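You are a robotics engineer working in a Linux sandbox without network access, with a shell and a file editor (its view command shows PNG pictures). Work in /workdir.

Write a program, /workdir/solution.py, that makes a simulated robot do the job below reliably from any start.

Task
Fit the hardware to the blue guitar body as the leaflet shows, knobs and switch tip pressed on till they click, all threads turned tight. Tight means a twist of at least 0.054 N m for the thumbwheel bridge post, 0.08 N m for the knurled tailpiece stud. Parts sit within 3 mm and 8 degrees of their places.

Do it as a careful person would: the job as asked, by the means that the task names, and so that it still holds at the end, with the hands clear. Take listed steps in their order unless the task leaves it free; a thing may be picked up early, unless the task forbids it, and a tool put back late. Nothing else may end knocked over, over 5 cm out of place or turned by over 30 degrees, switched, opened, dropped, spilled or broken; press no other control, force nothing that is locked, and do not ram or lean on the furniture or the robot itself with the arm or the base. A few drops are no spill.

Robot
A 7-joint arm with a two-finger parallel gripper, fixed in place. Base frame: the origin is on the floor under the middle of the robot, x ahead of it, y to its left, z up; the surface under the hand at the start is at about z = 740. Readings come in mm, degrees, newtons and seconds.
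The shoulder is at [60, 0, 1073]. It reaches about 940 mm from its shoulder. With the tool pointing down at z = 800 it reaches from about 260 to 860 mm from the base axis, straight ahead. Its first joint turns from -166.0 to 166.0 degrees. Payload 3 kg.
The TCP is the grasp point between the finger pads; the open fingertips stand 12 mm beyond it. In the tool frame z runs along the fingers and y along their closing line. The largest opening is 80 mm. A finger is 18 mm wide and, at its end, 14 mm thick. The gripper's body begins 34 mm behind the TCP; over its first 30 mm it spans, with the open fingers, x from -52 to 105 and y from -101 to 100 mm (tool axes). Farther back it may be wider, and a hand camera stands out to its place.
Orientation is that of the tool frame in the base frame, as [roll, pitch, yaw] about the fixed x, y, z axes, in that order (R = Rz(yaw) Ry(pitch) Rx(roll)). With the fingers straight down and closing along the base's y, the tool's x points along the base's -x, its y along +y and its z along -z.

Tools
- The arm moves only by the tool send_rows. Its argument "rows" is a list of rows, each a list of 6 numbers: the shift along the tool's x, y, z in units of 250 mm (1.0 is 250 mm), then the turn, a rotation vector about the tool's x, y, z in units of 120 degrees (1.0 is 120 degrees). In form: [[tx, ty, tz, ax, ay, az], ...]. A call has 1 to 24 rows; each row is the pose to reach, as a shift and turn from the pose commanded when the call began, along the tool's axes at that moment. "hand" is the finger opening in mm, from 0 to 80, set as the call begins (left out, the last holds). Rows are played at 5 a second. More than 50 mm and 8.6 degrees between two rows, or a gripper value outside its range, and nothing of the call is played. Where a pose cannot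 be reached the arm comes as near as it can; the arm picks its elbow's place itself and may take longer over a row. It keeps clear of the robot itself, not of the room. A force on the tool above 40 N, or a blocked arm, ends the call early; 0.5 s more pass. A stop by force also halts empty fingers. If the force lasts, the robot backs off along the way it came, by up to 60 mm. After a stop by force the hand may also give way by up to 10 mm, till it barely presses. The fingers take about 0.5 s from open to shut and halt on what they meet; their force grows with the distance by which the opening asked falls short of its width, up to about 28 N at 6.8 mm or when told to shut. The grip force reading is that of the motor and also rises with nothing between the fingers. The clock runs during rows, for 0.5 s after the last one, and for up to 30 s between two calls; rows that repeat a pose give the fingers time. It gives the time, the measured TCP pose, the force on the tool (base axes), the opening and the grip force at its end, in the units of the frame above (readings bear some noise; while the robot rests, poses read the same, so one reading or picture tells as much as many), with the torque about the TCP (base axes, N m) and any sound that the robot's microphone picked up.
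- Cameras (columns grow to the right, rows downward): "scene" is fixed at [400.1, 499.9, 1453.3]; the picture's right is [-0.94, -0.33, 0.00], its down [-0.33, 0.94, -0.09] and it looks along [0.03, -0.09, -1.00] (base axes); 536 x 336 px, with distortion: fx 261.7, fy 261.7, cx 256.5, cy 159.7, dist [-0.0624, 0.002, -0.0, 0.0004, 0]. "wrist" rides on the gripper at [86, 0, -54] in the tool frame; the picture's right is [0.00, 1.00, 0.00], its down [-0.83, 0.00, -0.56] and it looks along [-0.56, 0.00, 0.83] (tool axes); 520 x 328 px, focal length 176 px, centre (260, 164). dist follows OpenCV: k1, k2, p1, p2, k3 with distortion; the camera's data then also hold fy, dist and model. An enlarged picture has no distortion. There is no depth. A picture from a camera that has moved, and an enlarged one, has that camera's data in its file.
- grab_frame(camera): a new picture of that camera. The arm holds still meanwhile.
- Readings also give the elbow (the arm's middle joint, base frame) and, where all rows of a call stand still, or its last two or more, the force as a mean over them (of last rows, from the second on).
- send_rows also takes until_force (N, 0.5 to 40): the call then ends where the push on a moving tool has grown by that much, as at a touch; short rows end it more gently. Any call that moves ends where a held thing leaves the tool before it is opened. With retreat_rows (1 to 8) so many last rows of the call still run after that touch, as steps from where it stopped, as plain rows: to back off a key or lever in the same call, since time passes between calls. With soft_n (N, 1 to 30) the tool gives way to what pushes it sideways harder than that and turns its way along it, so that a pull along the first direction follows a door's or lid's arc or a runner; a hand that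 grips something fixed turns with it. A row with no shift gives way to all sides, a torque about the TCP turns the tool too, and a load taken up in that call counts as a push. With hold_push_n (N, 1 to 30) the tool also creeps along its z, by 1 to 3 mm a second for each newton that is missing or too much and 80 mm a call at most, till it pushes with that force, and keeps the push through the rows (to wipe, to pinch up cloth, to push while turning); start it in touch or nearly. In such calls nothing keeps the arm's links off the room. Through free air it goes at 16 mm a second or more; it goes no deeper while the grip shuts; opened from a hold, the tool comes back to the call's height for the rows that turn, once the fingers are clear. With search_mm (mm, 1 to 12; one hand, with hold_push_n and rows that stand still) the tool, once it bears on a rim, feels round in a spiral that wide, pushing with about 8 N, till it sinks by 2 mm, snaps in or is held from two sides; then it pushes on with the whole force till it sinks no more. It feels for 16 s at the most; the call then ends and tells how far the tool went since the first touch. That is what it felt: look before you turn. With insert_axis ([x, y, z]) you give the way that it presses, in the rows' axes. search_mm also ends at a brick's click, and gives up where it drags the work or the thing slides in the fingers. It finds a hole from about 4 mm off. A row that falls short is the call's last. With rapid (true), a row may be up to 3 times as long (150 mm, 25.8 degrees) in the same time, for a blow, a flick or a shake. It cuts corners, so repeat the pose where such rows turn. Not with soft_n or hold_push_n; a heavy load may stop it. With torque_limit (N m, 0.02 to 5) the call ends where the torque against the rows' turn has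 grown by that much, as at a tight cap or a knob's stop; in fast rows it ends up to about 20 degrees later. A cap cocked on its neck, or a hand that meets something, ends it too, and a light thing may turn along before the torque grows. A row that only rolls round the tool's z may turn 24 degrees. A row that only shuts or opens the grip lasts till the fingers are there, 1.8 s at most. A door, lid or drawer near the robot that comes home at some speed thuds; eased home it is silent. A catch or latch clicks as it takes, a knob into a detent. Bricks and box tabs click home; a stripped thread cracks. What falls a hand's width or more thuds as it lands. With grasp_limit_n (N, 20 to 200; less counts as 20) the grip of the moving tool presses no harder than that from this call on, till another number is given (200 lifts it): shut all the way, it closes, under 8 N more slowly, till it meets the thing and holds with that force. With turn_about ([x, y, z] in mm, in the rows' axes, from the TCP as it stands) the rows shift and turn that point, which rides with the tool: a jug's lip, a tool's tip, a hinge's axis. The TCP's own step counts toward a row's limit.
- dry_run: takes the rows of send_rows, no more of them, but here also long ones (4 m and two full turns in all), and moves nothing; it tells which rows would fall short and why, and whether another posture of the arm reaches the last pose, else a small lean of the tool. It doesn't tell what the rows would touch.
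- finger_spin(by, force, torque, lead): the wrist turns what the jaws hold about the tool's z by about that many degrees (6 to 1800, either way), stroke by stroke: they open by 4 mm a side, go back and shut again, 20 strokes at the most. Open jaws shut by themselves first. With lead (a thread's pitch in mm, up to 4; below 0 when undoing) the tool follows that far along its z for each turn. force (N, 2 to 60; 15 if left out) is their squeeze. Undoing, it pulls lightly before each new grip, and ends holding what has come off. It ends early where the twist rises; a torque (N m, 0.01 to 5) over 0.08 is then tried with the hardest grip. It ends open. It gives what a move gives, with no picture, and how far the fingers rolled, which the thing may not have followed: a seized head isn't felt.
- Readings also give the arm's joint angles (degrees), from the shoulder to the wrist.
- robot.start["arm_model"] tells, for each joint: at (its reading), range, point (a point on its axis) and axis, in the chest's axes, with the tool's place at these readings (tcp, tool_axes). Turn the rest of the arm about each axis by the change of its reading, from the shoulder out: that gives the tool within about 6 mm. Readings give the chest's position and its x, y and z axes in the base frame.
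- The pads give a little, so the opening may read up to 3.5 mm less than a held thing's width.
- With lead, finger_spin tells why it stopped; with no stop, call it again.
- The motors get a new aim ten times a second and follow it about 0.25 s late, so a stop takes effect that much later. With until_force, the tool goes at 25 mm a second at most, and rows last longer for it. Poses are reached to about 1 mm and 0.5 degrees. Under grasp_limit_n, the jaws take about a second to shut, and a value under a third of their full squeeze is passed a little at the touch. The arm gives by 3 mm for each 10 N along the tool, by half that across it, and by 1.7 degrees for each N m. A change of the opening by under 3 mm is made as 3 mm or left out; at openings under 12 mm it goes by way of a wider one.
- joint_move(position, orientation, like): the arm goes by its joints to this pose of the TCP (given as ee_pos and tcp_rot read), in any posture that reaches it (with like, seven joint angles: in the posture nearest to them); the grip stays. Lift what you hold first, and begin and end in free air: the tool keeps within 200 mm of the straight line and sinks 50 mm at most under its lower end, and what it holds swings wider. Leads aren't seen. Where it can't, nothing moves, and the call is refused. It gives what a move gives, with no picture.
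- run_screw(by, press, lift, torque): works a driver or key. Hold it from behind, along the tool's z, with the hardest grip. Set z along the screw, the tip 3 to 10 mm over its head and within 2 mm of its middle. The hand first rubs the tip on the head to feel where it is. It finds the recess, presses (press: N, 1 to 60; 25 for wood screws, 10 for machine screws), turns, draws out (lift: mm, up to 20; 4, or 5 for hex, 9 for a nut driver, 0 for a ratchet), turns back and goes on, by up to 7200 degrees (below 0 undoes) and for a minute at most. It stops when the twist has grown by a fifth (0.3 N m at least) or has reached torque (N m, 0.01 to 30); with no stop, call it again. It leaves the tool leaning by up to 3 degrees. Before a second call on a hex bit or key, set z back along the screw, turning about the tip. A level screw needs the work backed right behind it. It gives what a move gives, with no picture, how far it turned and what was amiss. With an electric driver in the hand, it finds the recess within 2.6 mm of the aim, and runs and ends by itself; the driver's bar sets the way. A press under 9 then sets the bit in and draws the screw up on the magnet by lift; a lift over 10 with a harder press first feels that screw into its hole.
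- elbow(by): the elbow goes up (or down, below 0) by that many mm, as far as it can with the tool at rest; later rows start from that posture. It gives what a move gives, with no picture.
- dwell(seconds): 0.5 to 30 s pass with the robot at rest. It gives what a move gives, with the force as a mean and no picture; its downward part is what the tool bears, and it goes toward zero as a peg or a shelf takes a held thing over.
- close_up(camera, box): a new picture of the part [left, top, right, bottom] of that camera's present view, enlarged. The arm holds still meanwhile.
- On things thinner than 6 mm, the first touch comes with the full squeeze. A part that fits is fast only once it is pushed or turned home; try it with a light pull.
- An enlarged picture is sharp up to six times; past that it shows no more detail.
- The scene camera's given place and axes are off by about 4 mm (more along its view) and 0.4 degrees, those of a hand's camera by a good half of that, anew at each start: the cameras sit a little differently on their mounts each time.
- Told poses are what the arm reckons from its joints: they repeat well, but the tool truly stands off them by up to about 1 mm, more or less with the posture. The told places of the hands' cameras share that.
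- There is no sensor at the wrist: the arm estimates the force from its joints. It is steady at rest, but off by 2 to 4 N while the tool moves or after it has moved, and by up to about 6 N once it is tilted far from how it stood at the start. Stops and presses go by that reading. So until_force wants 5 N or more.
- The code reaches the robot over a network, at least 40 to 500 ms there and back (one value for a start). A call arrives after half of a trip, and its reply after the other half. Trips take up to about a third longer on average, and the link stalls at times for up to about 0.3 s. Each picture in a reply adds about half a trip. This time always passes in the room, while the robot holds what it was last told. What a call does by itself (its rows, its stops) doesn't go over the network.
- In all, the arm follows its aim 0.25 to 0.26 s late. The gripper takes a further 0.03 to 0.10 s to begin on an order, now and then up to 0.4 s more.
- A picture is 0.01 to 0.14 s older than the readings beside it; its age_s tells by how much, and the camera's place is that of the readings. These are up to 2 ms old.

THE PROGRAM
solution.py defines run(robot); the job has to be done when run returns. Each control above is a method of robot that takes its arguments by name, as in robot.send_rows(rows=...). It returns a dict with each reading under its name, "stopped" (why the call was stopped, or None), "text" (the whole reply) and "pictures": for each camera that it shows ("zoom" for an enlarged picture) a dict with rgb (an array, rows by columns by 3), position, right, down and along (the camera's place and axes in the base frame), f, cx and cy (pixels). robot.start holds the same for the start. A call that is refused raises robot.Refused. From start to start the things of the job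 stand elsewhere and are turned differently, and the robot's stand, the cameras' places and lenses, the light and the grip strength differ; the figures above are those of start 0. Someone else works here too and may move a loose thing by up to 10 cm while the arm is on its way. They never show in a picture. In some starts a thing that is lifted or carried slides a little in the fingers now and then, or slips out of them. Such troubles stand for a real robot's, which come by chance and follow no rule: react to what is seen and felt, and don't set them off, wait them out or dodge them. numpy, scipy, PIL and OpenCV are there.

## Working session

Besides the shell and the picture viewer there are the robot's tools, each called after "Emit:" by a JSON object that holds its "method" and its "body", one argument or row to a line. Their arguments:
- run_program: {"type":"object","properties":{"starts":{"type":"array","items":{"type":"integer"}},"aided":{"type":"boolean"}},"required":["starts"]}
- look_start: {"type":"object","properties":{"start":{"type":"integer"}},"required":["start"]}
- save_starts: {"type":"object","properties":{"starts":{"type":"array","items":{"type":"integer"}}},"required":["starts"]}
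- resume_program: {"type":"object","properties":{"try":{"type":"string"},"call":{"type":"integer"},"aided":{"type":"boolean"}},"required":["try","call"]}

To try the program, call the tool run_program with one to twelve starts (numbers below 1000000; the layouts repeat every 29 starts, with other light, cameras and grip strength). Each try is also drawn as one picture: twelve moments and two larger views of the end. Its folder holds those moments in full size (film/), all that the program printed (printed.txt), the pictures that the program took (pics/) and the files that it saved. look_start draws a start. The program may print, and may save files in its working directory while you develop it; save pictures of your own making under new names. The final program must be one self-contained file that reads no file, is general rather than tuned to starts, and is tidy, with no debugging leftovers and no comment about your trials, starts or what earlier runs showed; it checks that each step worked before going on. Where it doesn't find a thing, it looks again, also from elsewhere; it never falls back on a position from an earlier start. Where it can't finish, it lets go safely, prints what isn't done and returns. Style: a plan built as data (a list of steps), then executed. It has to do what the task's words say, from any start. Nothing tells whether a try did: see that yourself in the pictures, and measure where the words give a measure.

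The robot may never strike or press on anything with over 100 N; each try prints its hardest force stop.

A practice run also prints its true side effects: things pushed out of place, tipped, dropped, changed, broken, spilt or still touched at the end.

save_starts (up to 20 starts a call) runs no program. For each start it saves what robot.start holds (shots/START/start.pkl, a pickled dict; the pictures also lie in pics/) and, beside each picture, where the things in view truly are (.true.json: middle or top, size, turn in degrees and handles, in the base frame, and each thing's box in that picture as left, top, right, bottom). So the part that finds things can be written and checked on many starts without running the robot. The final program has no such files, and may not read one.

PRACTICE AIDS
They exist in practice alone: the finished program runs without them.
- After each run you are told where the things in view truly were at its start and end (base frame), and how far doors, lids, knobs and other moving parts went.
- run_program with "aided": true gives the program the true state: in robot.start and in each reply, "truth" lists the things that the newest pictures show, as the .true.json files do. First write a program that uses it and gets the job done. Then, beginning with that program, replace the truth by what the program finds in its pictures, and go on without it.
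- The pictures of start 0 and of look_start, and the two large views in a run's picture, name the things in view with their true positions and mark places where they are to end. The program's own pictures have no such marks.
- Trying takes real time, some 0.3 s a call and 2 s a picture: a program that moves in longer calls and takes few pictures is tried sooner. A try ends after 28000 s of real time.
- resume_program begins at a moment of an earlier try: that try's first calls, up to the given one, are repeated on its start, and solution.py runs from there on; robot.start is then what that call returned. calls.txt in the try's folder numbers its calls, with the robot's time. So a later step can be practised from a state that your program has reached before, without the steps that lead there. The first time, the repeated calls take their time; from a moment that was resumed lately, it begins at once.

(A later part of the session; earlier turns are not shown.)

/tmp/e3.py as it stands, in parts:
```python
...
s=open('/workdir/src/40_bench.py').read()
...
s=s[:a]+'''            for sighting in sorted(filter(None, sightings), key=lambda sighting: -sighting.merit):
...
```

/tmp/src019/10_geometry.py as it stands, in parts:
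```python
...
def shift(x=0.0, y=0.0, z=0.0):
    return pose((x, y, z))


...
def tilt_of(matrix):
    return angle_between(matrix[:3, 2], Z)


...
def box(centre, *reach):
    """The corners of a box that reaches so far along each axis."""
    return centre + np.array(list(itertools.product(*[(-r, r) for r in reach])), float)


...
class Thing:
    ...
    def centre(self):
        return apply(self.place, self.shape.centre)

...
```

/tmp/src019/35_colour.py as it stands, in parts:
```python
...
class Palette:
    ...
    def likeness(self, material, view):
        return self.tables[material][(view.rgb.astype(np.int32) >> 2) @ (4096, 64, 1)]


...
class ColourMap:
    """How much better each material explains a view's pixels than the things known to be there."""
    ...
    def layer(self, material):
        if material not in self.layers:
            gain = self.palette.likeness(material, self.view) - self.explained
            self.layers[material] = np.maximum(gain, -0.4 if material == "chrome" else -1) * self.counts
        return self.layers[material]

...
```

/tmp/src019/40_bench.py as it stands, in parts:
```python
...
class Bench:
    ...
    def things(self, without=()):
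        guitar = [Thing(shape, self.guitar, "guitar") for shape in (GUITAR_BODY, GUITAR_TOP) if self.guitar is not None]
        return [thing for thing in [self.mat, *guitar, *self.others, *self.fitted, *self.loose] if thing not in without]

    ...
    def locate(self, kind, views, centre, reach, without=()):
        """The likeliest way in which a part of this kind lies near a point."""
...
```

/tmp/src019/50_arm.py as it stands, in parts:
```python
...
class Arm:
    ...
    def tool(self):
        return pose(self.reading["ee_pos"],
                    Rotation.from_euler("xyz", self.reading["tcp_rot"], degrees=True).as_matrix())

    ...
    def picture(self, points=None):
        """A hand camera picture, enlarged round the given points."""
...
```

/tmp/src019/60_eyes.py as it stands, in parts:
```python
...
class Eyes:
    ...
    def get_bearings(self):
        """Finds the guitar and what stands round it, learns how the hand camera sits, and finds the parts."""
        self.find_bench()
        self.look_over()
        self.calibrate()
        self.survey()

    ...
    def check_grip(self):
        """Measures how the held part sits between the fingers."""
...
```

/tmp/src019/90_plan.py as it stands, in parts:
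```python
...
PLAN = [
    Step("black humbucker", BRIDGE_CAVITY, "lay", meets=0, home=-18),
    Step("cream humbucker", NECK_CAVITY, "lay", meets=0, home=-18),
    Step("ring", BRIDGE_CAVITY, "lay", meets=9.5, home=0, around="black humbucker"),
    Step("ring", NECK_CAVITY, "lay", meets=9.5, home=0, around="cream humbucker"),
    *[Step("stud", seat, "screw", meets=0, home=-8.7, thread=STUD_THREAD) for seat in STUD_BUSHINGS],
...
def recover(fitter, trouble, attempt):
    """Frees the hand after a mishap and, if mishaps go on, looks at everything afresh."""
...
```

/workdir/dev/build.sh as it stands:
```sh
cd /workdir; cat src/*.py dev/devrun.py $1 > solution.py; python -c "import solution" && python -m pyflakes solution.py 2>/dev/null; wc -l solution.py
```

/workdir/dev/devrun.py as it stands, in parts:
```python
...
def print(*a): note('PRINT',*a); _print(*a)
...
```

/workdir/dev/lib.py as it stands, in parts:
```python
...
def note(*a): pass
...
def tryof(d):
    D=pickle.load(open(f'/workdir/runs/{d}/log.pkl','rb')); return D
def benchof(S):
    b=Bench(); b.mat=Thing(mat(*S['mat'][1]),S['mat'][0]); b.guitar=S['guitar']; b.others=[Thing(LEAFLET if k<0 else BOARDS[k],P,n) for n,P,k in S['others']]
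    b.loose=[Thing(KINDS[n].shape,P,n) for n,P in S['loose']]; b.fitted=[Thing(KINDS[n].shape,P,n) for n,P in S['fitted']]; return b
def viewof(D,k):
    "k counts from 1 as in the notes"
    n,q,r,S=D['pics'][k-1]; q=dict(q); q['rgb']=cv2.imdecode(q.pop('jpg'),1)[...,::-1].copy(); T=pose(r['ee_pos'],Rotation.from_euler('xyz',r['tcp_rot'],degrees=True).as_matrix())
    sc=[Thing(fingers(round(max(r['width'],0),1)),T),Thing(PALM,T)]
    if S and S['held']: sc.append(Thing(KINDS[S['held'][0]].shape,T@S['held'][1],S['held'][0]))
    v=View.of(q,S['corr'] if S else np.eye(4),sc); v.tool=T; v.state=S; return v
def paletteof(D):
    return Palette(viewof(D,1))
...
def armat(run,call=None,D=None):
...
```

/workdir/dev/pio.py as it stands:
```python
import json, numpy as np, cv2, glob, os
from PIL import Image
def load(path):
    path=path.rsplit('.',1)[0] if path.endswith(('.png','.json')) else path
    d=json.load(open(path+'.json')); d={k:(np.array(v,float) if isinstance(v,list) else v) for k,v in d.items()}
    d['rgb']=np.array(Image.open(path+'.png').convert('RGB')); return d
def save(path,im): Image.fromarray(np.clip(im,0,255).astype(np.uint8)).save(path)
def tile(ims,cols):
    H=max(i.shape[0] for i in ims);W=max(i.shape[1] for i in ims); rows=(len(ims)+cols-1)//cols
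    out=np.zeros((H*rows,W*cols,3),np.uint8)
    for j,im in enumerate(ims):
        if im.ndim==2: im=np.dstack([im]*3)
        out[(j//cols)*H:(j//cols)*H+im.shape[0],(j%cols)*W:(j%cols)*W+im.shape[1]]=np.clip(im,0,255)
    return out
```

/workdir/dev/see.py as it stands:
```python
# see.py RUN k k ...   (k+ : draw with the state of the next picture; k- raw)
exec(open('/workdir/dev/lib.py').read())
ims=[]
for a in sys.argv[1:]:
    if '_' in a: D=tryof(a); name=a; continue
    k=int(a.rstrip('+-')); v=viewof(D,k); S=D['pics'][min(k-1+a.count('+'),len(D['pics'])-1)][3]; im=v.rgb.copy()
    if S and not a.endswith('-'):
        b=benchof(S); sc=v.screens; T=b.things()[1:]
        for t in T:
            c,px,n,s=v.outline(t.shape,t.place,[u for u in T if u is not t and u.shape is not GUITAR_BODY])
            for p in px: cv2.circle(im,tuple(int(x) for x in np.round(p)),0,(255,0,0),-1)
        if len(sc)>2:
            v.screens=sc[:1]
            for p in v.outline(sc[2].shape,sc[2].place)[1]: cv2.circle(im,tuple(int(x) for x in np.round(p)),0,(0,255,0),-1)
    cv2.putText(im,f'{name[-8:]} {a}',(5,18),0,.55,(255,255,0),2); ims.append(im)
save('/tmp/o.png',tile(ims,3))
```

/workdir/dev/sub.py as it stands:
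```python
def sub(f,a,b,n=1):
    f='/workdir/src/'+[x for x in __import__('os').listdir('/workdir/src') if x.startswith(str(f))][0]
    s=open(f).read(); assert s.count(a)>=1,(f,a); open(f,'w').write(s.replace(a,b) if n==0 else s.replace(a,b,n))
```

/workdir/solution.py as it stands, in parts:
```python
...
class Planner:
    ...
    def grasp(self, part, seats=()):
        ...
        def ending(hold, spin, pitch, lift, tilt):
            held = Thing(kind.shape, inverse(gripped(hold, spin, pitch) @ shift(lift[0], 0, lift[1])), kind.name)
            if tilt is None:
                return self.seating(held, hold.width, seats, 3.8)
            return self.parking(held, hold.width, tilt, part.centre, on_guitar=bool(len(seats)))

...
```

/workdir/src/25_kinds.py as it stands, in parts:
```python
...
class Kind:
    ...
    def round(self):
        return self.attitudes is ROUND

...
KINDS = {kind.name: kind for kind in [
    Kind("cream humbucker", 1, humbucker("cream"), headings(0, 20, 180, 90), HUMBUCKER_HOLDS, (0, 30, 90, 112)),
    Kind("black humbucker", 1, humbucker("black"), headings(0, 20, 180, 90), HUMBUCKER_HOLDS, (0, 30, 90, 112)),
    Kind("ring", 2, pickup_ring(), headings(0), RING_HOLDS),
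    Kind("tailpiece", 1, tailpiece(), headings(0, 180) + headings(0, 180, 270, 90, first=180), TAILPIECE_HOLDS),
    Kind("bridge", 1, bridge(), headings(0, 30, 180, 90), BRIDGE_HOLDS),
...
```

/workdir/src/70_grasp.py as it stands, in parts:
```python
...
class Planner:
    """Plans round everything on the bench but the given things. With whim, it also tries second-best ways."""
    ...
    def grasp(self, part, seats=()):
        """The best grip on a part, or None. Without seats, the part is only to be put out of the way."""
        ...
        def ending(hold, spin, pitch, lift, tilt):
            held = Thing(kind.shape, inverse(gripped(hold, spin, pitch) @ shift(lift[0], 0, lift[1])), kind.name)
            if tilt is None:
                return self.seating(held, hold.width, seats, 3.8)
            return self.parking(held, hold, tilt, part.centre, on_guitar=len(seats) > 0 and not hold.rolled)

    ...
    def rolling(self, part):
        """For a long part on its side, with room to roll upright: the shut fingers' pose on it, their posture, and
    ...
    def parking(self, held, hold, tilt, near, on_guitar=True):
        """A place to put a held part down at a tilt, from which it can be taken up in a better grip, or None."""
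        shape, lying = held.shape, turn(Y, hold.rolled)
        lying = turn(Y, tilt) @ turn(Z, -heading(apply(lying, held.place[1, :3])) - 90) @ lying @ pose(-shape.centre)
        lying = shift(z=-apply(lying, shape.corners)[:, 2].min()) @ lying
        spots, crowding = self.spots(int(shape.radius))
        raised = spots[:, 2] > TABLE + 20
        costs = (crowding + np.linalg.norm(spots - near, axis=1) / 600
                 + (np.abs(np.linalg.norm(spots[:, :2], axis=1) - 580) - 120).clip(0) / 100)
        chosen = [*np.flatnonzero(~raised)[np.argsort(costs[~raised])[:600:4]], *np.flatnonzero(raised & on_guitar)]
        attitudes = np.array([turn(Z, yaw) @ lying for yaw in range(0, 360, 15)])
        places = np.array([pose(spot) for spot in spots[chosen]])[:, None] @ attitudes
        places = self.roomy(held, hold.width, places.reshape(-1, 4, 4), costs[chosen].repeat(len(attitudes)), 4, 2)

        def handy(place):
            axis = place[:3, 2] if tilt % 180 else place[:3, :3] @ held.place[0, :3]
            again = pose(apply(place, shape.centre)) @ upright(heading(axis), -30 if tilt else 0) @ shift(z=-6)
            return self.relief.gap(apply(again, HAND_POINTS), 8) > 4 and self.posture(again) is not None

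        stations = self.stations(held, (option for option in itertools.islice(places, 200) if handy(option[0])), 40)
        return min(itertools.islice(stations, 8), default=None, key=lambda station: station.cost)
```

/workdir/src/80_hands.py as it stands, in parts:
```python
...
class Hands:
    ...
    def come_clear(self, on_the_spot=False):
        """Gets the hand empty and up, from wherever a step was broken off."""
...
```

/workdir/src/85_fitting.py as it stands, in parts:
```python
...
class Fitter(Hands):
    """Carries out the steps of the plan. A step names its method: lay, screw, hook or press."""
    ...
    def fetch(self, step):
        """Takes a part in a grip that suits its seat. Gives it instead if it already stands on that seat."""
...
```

View /tmp/o.png

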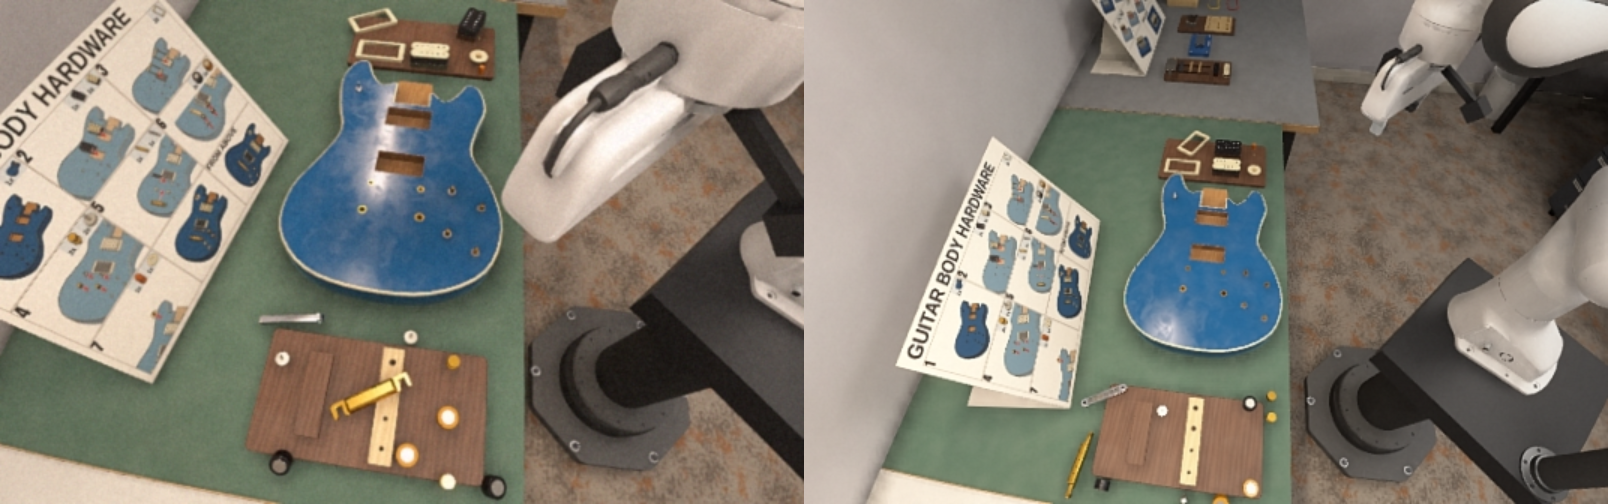

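```bash
cd /workdir && cat > /tmp/e2.py <<'EOF'
exec(open('/workdir/dev/sub.py').read())
sub(70,'''on_guitar=len(seats) > 0 and not hold.rolled)''','''on_guitar=bool(len(seats)))''')
sub(70,'''        costs = (crowding + np.linalg.norm(spots - near, axis=1) / 600
''','''        costs = (crowding + np.linalg.norm(spots - near, axis=1) / 600 + 3 * raised * bool(hold.rolled)
''')
EOF
python /tmp/e2.py; cat > /tmp/d1.py <<'EOF'
exec(open('/workdir/dev/lib.py').read())
for run,call,name,k in(('021_start24',95,'bridge',8),('021_start26',87,'tailpiece',9)):
  for gone in ((),('cream humbucker','black humbucker','ring','stud','post')):
    D=tryof(run); b=benchof(D['pics'][-1][3]); arm=armat(run,call,D); b.loose=[p for p in b.loose if p.name not in gone]
    p=[p for p in b.loose if p.name==name][0]; step=PLAN[k]
    seats=np.array([b.guitar@shift(*step.seat,step.home)]); t=time.time()
    P=Planner(arm,b,[p]); print(run,'rolling',P.rolling(p) is not None)
    g=P.grasp(p,seats); print(round(time.time()-t,1),g and (round(g.cost,1),g.opening,np.round(g.hold.at),g.tool[2,:3].round(2),g.tool[:3,3].round(1),g.grounded,g.parking and g.parking.place.round(1)[:3].tolist()))
    if g and g.parking:
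        p.place=g.parking.place; r=Planner(arm,b,[p]).rolling(p); print('  then',r and (r[0][:3,3].round(1),r[2].round(2)))
EOF
OMP_NUM_THREADS=1 python /tmp/d1.py | head -50
cat > dev/exp6.py <<'EOF'


def _run(robot):
    F=Fitter(robot); F.eyes.get_bearings(); arm,b=F.arm,F.bench
    for p in [p for p in b.loose if p.name in('bridge','tailpiece') and tilt_of(p.place)>25]:
        step=[s for s in PLAN if s.part==p.name][0]
        for a in range(3):
            try:
                F.whim=0.7*a; F.fetch(step); note('FETCHED',p.name); F.eyes.check_grip(); F.come_clear(); break
            except Trouble as t: recover(F,t,a)
    arm.picture()
EOF
sh dev/build.sh dev/exp6.py
```

```text
021_start24 rolling False
2.2 (np.float64(1.3), 23, array([-4., 40.,  4.]), array([ 0.  ,  0.04, -1.  ]), array([456.2, 673.2, 755.1]), False, [[-0.0, 1.0, -0.3, 419.7], [-0.0, -0.3, -1.0, 497.6], [-1.0, 0.0, 0.0, 791.7]])
  then (array([420.2, 499.6, 810.7]), array([ 0.26,  0.97, -0.  ]))
021_start24 rolling False
1.1 (np.float64(1.3), 23, array([-4., 40.,  4.]), array([ 0.  ,  0.04, -1.  ]), array([456.2, 673.2, 755.1]), False, [[-0.0, 1.0, -0.3, 760.4], [-0.0, -0.3, -1.0, 131.1], [-1.0, 0.0, 0.0, 756.1]])
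  then (array([760.9, 133. , 775.1]), array([ 0.26,  0.97, -0.  ]))
021_start26 rolling False
3.5 None
021_start26 rolling False
2.1 (np.float64(1.3), 26, array([-2., 20.,  6.]), array([-0.25, -0.16, -0.96]), array([345.7, 790.8, 758.6]), np.False_, [[-0.0, -1.0, -0.0, 765.5], [0.0, -0.0, 1.0, 124.8], [-1.0, 0.0, 0.0, 758.0]])
  then (array([765.5, 122.8, 778.9]), array([ 0., -1.,  0.]))
2622 solution.py
```

Emit:
{"method": "run_program", "body": {
  "starts": [24,23]
}}

```text
start 24: the program ran to its end; ended at 753 s after 458 calls; force stops 0; side effects: none; picture: runs/022_start24/film.png
truly, at the start (base frame, mm): blue guitar body middle [533.0, 376.0, 771.0], turned -46.0 degrees; cream humbucker middle [712.0, 169.0, 763.0], turned -43.0 degrees; pickup ring middle [790.0, 226.0, 752.0], turned -45.0 degrees; black humbucker middle [735.0, 38.0, 763.0], turned -152.0 degrees; pickup ring middle [876.0, 182.0, 753.0], turned -14.0 degrees; guitar bridge middle [435.0, 638.0, 747.0], turned 145.0 degrees; gold tailpiece middle [290.0, 614.0, 761.0], turned 165.0 degrees; switch washer middle [661.0, 88.0, 758.0], turned -45.0 degrees; thumbwheel bridge post middle [319.0, 529.0, 752.0], turned -130.0 degrees; knurled tailpiece stud middle [260.0, 510.0, 761.0], turned 28.0 degrees; thumbwheel bridge post middle [392.0, 676.0, 761.0], turned -163.0 degrees; knurled tailpiece stud middle [164.0, 601.0, 761.0], turned 144.0 degrees; gold volume knob middle [215.0, 556.0, 756.0], turned 83.0 degrees; black tone knob middle [126.0, 562.0, 751.0], turned 156.0 degrees; gold volume knob middle [212.0, 619.0, 756.0], turned 132.0 degrees; black tone knob middle [292.0, 740.0, 753.0], turned -142.0 degrees
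truly, at the end (base frame, mm): blue guitar body middle [533.0, 376.0, 771.0], turned -46.0 degrees; cream humbucker middle [712.0, 169.0, 763.0], turned -43.0 degrees; pickup ring middle [790.0, 226.0, 752.0], turned -45.0 degrees; black humbucker middle [735.0, 38.0, 763.0], turned -152.0 degrees; pickup ring middle [876.0, 182.0, 753.0], turned -14.0 degrees; guitar bridge middle [428.0, 451.0, 791.0], turned -81.0 degrees; gold tailpiece middle [290.0, 614.0, 761.0], turned 165.0 degrees; switch washer middle [661.0, 88.0, 758.0], turned -45.0 degrees; thumbwheel bridge post middle [319.0, 529.0, 752.0], turned -130.0 degrees; knurled tailpiece stud middle [260.0, 510.0, 761.0], turned 28.0 degrees; thumbwheel bridge post middle [392.0, 676.0, 761.0], turned -163.0 degrees; knurled tailpiece stud middle [164.0, 601.0, 761.0], turned 144.0 degrees; gold volume knob middle [215.0, 556.0, 756.0], turned 83.0 degrees; black tone knob middle [126.0, 562.0, 751.0], turned 156.0 degrees; gold volume knob middle [212.0, 619.0, 756.0], turned 132.0 degrees; black tone knob middle [292.0, 740.0, 753.0], turned -142.0 degrees
Trouble: the bridge slipped out of the fingers.
The bridge is not where it was.
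The bridge is not where it was.
The bridge is not where it was.
The bridge is not where it was.
The bridge is not where it was.
Trouble: no bridge can be found.
The bridge is not where it was.
The bridge is not where it was.
The bridge is not where it was.
The bridge is not where it was.
Trouble: no bridge can be found.

start 23: the program ran to its end; ended at 571 s after 403 calls; force stops 0; side effects: none; picture: runs/022_start23/film.png
truly, at the start (base frame, mm): blue guitar body middle [541.0, -102.0, 771.0], turned -89.0 degrees; cream humbucker middle [503.0, -399.0, 763.0], turned -90.0 degrees; pickup ring middle [629.0, -389.0, 752.0], turned 171.0 degrees; black humbucker middle [522.0, -522.0, 760.0], turned 75.0 degrees; pickup ring middle [646.0, -517.0, 751.0], turned 44.0 degrees; guitar bridge middle [653.0, 177.0, 755.0], turned -25.0 degrees; gold tailpiece middle [684.0, 316.0, 750.0], turned -103.0 degrees; switch washer middle [430.0, -405.0, 758.0], turned -90.0 degrees; thumbwheel bridge post middle [641.0, 255.0, 761.0], turned 161.0 degrees; knurled tailpiece stud middle [418.0, 161.0, 761.0], turned -67.0 degrees; thumbwheel bridge post middle [434.0, 222.0, 761.0], turned 3.0 degrees; knurled tailpiece stud middle [492.0, 298.0, 761.0], turned 87.0 degrees; gold volume knob middle [573.0, 233.0, 756.0], turned 47.0 degrees; black tone knob middle [440.0, 322.0, 747.0], turned -32.0 degrees; gold volume knob middle [572.0, 325.0, 752.0], turned -1.0 degrees; black tone knob middle [476.0, 175.0, 756.0], turned 70.0 degrees
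truly, at the end (base frame, mm): blue guitar body middle [541.0, -102.0, 771.0], turned -89.0 degrees; cream humbucker middle [503.0, -399.0, 763.0], turned -90.0 degrees; pickup ring middle [629.0, -389.0, 752.0], turned 171.0 degrees; black humbucker middle [522.0, -522.0, 760.0], turned 75.0 degrees; pickup ring middle [646.0, -517.0, 751.0], turned 44.0 degrees; guitar bridge middle [653.0, 177.0, 755.0], turned -25.0 degrees; gold tailpiece middle [774.0, 346.0, 746.0], turned -98.0 degrees; switch washer middle [430.0, -405.0, 758.0], turned -90.0 degrees; knurled tailpiece stud middle [418.0, 161.0, 761.0], turned -67.0 degrees; thumbwheel bridge post middle [434.0, 222.0, 761.0], turned 3.0 degrees; knurled tailpiece stud middle [492.0, 298.0, 761.0], turned 87.0 degrees; gold volume knob middle [573.0, 233.0, 756.0], turned 46.0 degrees; black tone knob middle [440.0, 322.0, 747.0], turned -32.0 degrees; gold volume knob middle [572.0, 325.0, 752.0], turned -1.0 degrees; black tone knob middle [476.0, 175.0, 756.0], turned 70.0 degrees; switch tip middle [463.0, -501.0, 757.0], turned -179.0 degrees
Trouble: the fingers did not get a proper hold of the tailpiece.
The tailpiece is not where it was.
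Trouble: no tailpiece can be found.
Trouble: no tailpiece can be found.
```

```bash
cd /workdir && for s in 24 23; do grep -v found runs/022_start$s/notes.txt | cut -c1-190 | head -42; echo; done
```

```text
#28 p7 t42 measured [535.9 377.2 785] [1428 1937]
#40 p10 t62 camera [-0.13 -0.76 3.23] [0.17 -0.31 0.18] [535.5 377.8 784.3] ((199 282) (137 422) (817 1017) (767 924) (454 585) (760 979) (634 820))
#86 p22 t149 inspect bridge ([434.7 639.2 746.8] 87 [0.52 0.52 0.66])
#92 p24 t157 inspect bridge ([434.9 639.2 747.4] 89 [0.49 0.53 0.62])
#92 p24 t157 pick bridge 89 w 9 (-4.5 40 4.5) 23 cost 1.6 tool [-0 0.01 -1] held [0 1 -0] [-40 -4.5 7.5] park 90
#98 p25 t170 glance [-0.1 -0.2 -0] 266 390
#104 p25 t181 PRINT Trouble: the bridge slipped out of the fingers.
#104 p25 t181 PRINT The bridge is not where it was.
#117 p27 t195 measured [535.6 377.8 784] [1415 1693]
#141 p32 t237 inspect bridge ([429.6 450.3 789.7] 15 [0.09 0.36 0.15])
#141 p32 t237 PRINT The bridge is not where it was.
#165 p37 t276 inspect bridge ([429.6 450.2 790] 15 [0.09 0.36 0.17])
#165 p37 t276 PRINT The bridge is not where it was.
#189 p42 t317 inspect bridge ([426.1 453.2 791.9] 94 [0.14 0.37 0.04])
#189 p42 t317 PRINT The bridge is not where it was.
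#213 p47 t358 inspect bridge ([428.2 451.3 791.1] 90 [0.14 0.63 0.39])
#220 p49 t370 inspect bridge ([428.3 451.3 791] 91 [0.18 0.57 0.36])
#220 p49 t370 PRINT The bridge is not where it was.
#230 p51 t382 measured [535.9 377.7 784.4] [1435 1859]
#250 p56 t417 inspect bridge ([429.8 450 789.9] 15 [0.12 0.36 0.19])
#250 p56 t417 PRINT The bridge is not where it was.
#269 p61 t447 inspect bridge ([429.4 449.8 789.7] 16 [0.13 0.36 0.18])
#269 p61 t447 PRINT The bridge is not where it was.
#288 p66 t480 inspect bridge ([429.6 449.9 789.7] 15 [0.12 0.37 0.2])
#288 p66 t480 PRINT The bridge is not where it was.
#307 p71 t510 inspect bridge ([429.5 450 789.7] 15 [0.12 0.37 0.18])
#307 p71 t510 PRINT The bridge is not where it was.
#330 p76 t546 measured [535.6 377.7 784.3] [1580 1935]
#458 p111 t753 END cpu 303 rss 458

#27 p7 t37 measured [543.1 -103.4 782.8] [1309 1857]
#41 p10 t57 camera [-0.18 2.26 -1.94] [0.54 -0.37 0.13] [544.1 -102.8 783.6] ((206 292) (113 393) (735 972) (685 876) (434 564) (693 970) (517 797))
#87 p22 t138 inspect gold knob ([571.4 325 752.4] 85 [0.59 0.62 1.08])
#94 p24 t146 inspect tailpiece ([683.3 316.1 749.6] 33 [0.69 0.51 1.06])
#94 p24 t146 pick tailpiece 33 w 17.7 (0 20 5) 31.7 cost 0.9 tool [0 0.06 -1] held [0 0 -1] [-20 0 11.4] park 0
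#99 p25 t157 glance [-0.1 0.1 0] 236 437
#102 p25 t162 PRINT Trouble: the fingers did not get a proper hold of the tailpiece.
#115 p27 t177 measured [544.2 -102.7 783.6] [1432 1860]
#124 p29 t188 inspect tailpiece None
#124 p29 t188 PRINT The tailpiece is not where it was.
#249 p58 t347 measured [544.1 -102.7 783.6] [1427 1835]
#365 p87 t502 measured [544 -102.8 783.7] [1375 1759]
#403 p98 t571 END cpu 171 rss 423
```

```bash
cd /workdir && sed -n '99,106p' runs/022_start24/mycalls.txt | cut -c1-260; sed -n '99,104p' runs/022_start23/mycalls.txt | cut -c1-260; python dev/see.py 022_start24 25 46- 47- 022_start23 25 28- 29-
```

```text
#99 t171.0 cpu0.1 send_rows {'rows': 1} [455.7, 673.3, 787.2] [179.6, -0.1, 55.1] F[-0.2, 0.0, 1.7] w23.0 q[58, 66, 2, 55, -3, 58, -174]  
#100 t174.2 cpu0.0 send_rows {'rows': 13, 'until_force': 6} [456.2, 672.9, 754.0] [179.6, -0.1, 55.2] F[0.3, 0.0, 0.8] w23.0 q[58, 71, 2, 52, -3, 57, -174]  
#101 t175.2 cpu0.0 send_rows {'rows': 1, 'hand': 0.0} [456.2, 672.9, 754.1] [179.6, -0.1, 55.7] F[0.2, -0.8, 0.6] w8.9 q[58, 71, 2, 52, -3, 57, -175]  
#102 t177.4 cpu0.0 send_rows {'rows': 8, 'until_force': 14} [455.8, 672.7, 783.8] [179.6, -0.1, 55.7] F[0.6, -0.7, -0.5] w8.9 q[58, 66, 3, 55, -4, 58, -175]  
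#103 t178.4 cpu0.1 send_rows {'rows': 1} [455.8, 673.6, 814.6] [179.6, -0.1, 55.7] F[-0.1, -0.9, 0.2] w8.9 q[58, 63, 3, 57, -4, 60, -174]  
#104 t180.9 cpu0.0 send_rows {'rows': 8} [456.5, 483.1, 823.8] [179.5, 0.2, 46.7] F[-0.2, 0.3, -0.1] w0.0 q[49, 34, 2, 110, -2, 37, -174]  stopped in row 8: the held thing left the tool; the commanded pose is now the measured one
#105 t181.9 cpu0.0 send_rows {'rows': 1, 'hand': 6.0} [456.5, 483.1, 823.7] [179.5, 0.2, 46.7] F[-0.2, 0.3, -0.1] w6.0 q[49, 34, 2, 110, -2, 37, -174]  
#106 t184.1 cpu0.0 send_rows {'rows': 8, 'until_force': 12} [456.6, 482.8, 864.0] [179.5, 0.2, 46.7] F[-0.1, 0.2, 0.1] w6.0 q[48, 29, 2, 110, -3, 41, -174]  
#99 t156.7 cpu0.0 close_up {} [702.3, 313.5, 800.1] [176.6, -0.2, -13.1] F[-2.1, -0.9, 1.2] w32.0 q[26, 50, 0, 82, -4, 49, -138]  
#100 t157.7 cpu0.0 send_rows {'rows': 1} [703.4, 314.2, 787.6] [176.6, -0.2, -13.1] F[-3.3, 0.4, -0.2] w32.0 q[26, 52, 0, 81, -4, 49, -138]  
#101 t160.9 cpu0.0 send_rows {'rows': 13, 'until_force': 6} [702.7, 310.6, 755.1] [176.6, -0.2, -12.6] F[-0.7, 1.3, 2.3] w32.0 q[26, 56, 0, 80, -4, 46, -138]  
#102 t161.8 cpu0.0 send_rows {'rows': 1, 'hand': 0.0} [702.9, 311.3, 755.3] [176.6, -0.1, -12.6] F[-0.9, 0.8, 2.5] w20.5 q[26, 56, 0, 80, -4, 46, -138]  
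#103 t162.8 cpu0.0 send_rows {'rows': 1, 'hand': 26.5} [702.8, 311.2, 755.2] [176.6, -0.1, -12.6] F[-0.9, 0.4, 2.3] w26.6 q[26, 56, 0, 80, -4, 46, -138]  
#104 t165.0 cpu0.0 send_rows {'rows': 8, 'until_force': 12} [702.7, 311.6, 795.0] [176.6, -0.1, -12.6] F[-2.3, -1.8, -0.6] w26.6 q[26, 51, 1, 82, -5, 49, -138]  
```

View /tmp/o.png

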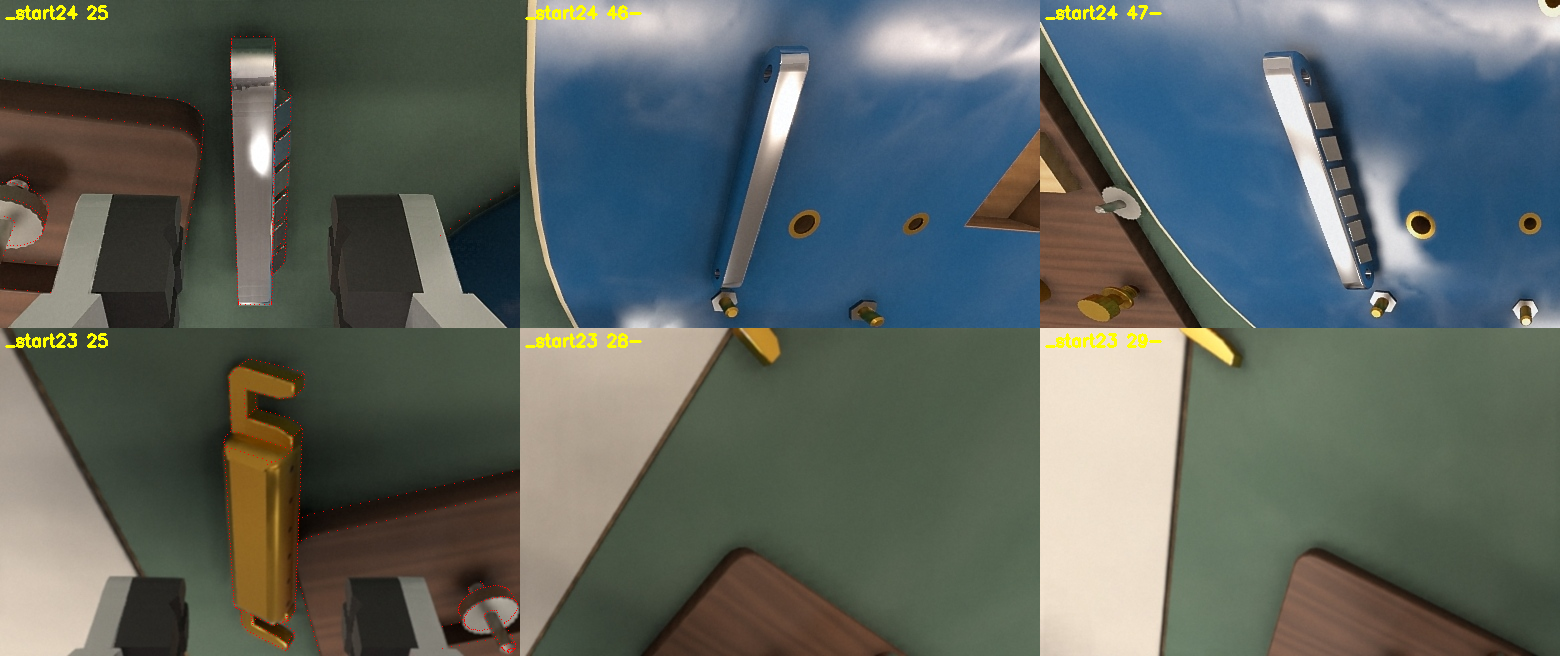

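```bash
cd /workdir && sed -n '110,118p' runs/022_start24/calls.txt | cut -c1-150; cat > solution.py <<'EOF'
import cv2, numpy as np
def run(robot):
    ims=[]
    def pic(): ims.append(robot.close_up(camera='wrist',box=[130,20,390,250])['pictures']['zoom']['rgb'])
    pic()
    r=robot.send_rows(rows=[[0,0,-k*10/250,0,0,0] for k in range(1,8)]); print(r['width'],r['ee_pos']); robot.dwell(seconds=0.5); pic()
    robot.dwell(seconds=6); pic()
    r=robot.send_rows(rows=[[-k*30/250,0,0,0,0,0] for k in range(1,5)]); print(r['width'],r['ee_pos'],r['stopped']); robot.dwell(seconds=0.5); pic()
    r=robot.send_rows(rows=[[k*30/250,0,0,0,0,0] for k in range(1,5)]); print(r['width'],r['ee_pos'],r['stopped']); robot.dwell(seconds=0.5); pic()
    robot.dwell(seconds=6); pic()
    cv2.imwrite('m.png',np.vstack([np.hstack(ims[:3]),np.hstack(ims[3:])])[...,::-1])
EOF
grep -n 'hand.: 0' runs/022_start24/calls.txt | head -3 | cut -c1-150; sed -n '99,106p' runs/022_start24/calls.txt | cut -c1-150
```

```text
110 188.9 s joint_move
111 190.0 s dwell
112 190.1 s close_up
113 191.0 s send_rows
114 192.5 s joint_move
115 193.9 s joint_move
116 195.0 s dwell
117 195.1 s close_up
118 196.6 s send_rows
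99 171.0 s send_rows
100 174.2 s send_rows
101 175.2 s send_rows
102 177.4 s send_rows
103 178.4 s send_rows
104 180.9 s send_rows
105 181.9 s send_rows
106 184.1 s send_rows
```

Emit:
{"method": "resume_program", "body": {
  "try": "022_start24",
  "call": 101
}}

```text
start 24: the program ran to its end; ended at 197 s after 14 calls; force stops 0; side effects: gb bridge is still touched; picture: runs/023_start24/film.png
truly, at the start (base frame, mm): blue guitar body middle [533.0, 376.0, 771.0], turned -46.0 degrees; cream humbucker middle [712.0, 169.0, 763.0], turned -43.0 degrees; pickup ring middle [790.0, 226.0, 752.0], turned -45.0 degrees; black humbucker middle [735.0, 38.0, 763.0], turned -152.0 degrees; pickup ring middle [876.0, 182.0, 753.0], turned -14.0 degrees; guitar bridge middle [435.0, 638.0, 747.0], turned 145.0 degrees; gold tailpiece middle [290.0, 614.0, 761.0], turned 165.0 degrees; switch washer middle [661.0, 88.0, 758.0], turned -45.0 degrees; thumbwheel bridge post middle [319.0, 529.0, 752.0], turned -130.0 degrees; knurled tailpiece stud middle [260.0, 510.0, 761.0], turned 28.0 degrees; thumbwheel bridge post middle [392.0, 676.0, 761.0], turned -163.0 degrees; knurled tailpiece stud middle [164.0, 601.0, 761.0], turned 144.0 degrees; gold volume knob middle [215.0, 556.0, 756.0], turned 83.0 degrees; black tone knob middle [126.0, 562.0, 751.0], turned 156.0 degrees; gold volume knob middle [212.0, 619.0, 756.0], turned 132.0 degrees; black tone knob middle [292.0, 740.0, 753.0], turned -142.0 degrees
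truly, at the end (base frame, mm): blue guitar body middle [533.0, 376.0, 771.0], turned -46.0 degrees; cream humbucker middle [712.0, 169.0, 763.0], turned -43.0 degrees; pickup ring middle [790.0, 226.0, 752.0], turned -45.0 degrees; black humbucker middle [735.0, 38.0, 763.0], turned -152.0 degrees; pickup ring middle [876.0, 182.0, 753.0], turned -14.0 degrees; guitar bridge middle [435.0, 639.0, 814.0], turned 48.0 degrees; gold tailpiece middle [290.0, 614.0, 761.0], turned 165.0 degrees; switch washer middle [661.0, 88.0, 758.0], turned -45.0 degrees; thumbwheel bridge post middle [319.0, 529.0, 752.0], turned -130.0 degrees; knurled tailpiece stud middle [260.0, 510.0, 761.0], turned 28.0 degrees; thumbwheel bridge post middle [392.0, 676.0, 761.0], turned -163.0 degrees; knurled tailpiece stud middle [164.0, 601.0, 761.0], turned 144.0 degrees; gold volume knob middle [215.0, 556.0, 756.0], turned 83.0 degrees; black tone knob middle [126.0, 562.0, 751.0], turned 156.0 degrees; gold volume knob middle [212.0, 619.0, 756.0], turned 132.0 degrees; black tone knob middle [292.0, 740.0, 753.0], turned -142.0 degrees
8.9 [454.9, 673.1, 823.7]
8.9 [387.1, 574.4, 824.9] None
8.9 [456.0, 673.4, 823.9] None
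```

```bash
cd /workdir && python -c "
import cv2; im=cv2.imread('runs/023_start24/m.png'); print(im.shape); cv2.imwrite('/tmp/o.png',cv2.resize(im,None,fx=.8,fy=.8))"
```

```text
(656, 1560, 3)
```

View /tmp/o.png

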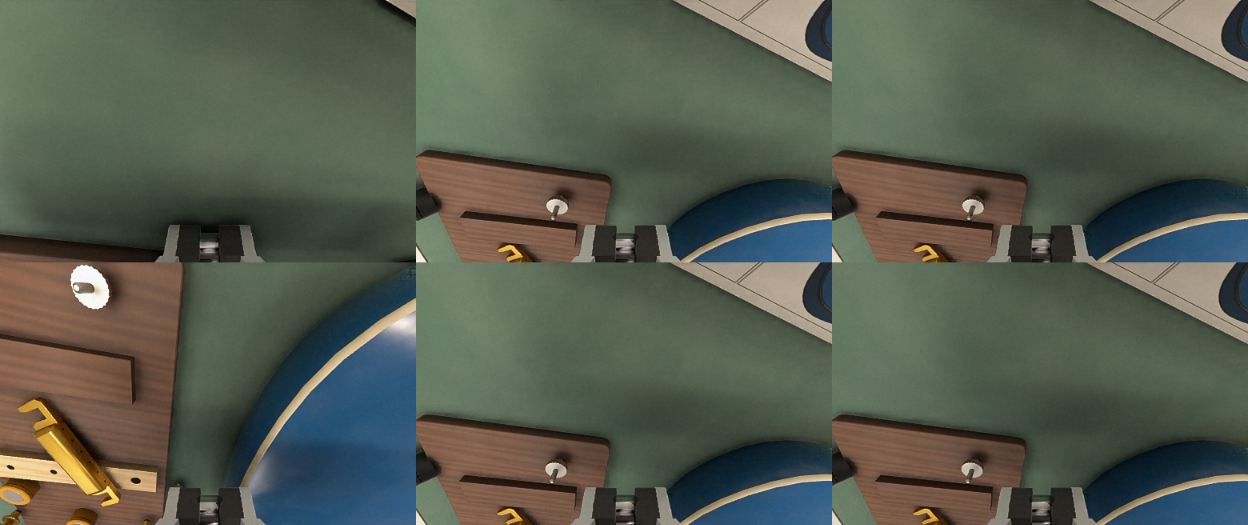

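```bash
cd /workdir && cat > /tmp/d3.py <<'EOF'
exec(open('/workdir/dev/lib.py').read())
run='022_start24'; D=tryof(run); b=benchof(D['pics'][44][3]); b.palette=paletteof(D); P=np.array([428.2,451.3,791.1]); b.loose=[p for p in b.loose if p.name!='bridge']
ims=[]
for k in (31,32,46,47):
    v=viewof(D,k); m=ColourMap(v,b.palette,b.things(),box(P,55,55,10),2.0)
    L=m.layer('chrome'); g=lambda a:np.repeat(np.uint8(np.clip(a,0,1)*255)[...,None],3,2)
    ims+=[cv2.resize(x,(260,260)) for x in (m.view.rgb,g(b.palette.likeness('chrome',m.view)),g(m.explained))]
    
save('/tmp/o.png',tile(ims,6))
for ks in ((31,32),(36,37),(41,42),(46,47)):
    s=b.locate(KINDS['bridge'],[viewof(D,k) for k in ks],P,(11,11,10)); print(ks,s.part.centre.round(1),round(tilt_of(s.part.place)),np.round([s.area,s.edges,s.merit],2))
EOF
OMP_NUM_THREADS=1 python /tmp/d3.py
```

```text
(31, 32) [428.4 451.4 791. ] 89 [0.14 0.61 0.4 ]
(36, 37) [428.3 451.1 791.3] 89 [0.14 0.63 0.42]
(41, 42) [428.2 451.5 791. ] 91 [0.14 0.64 0.39]
(46, 47) [429.6 450.2 789.8] 15 [0.09 0.36 0.16]
```

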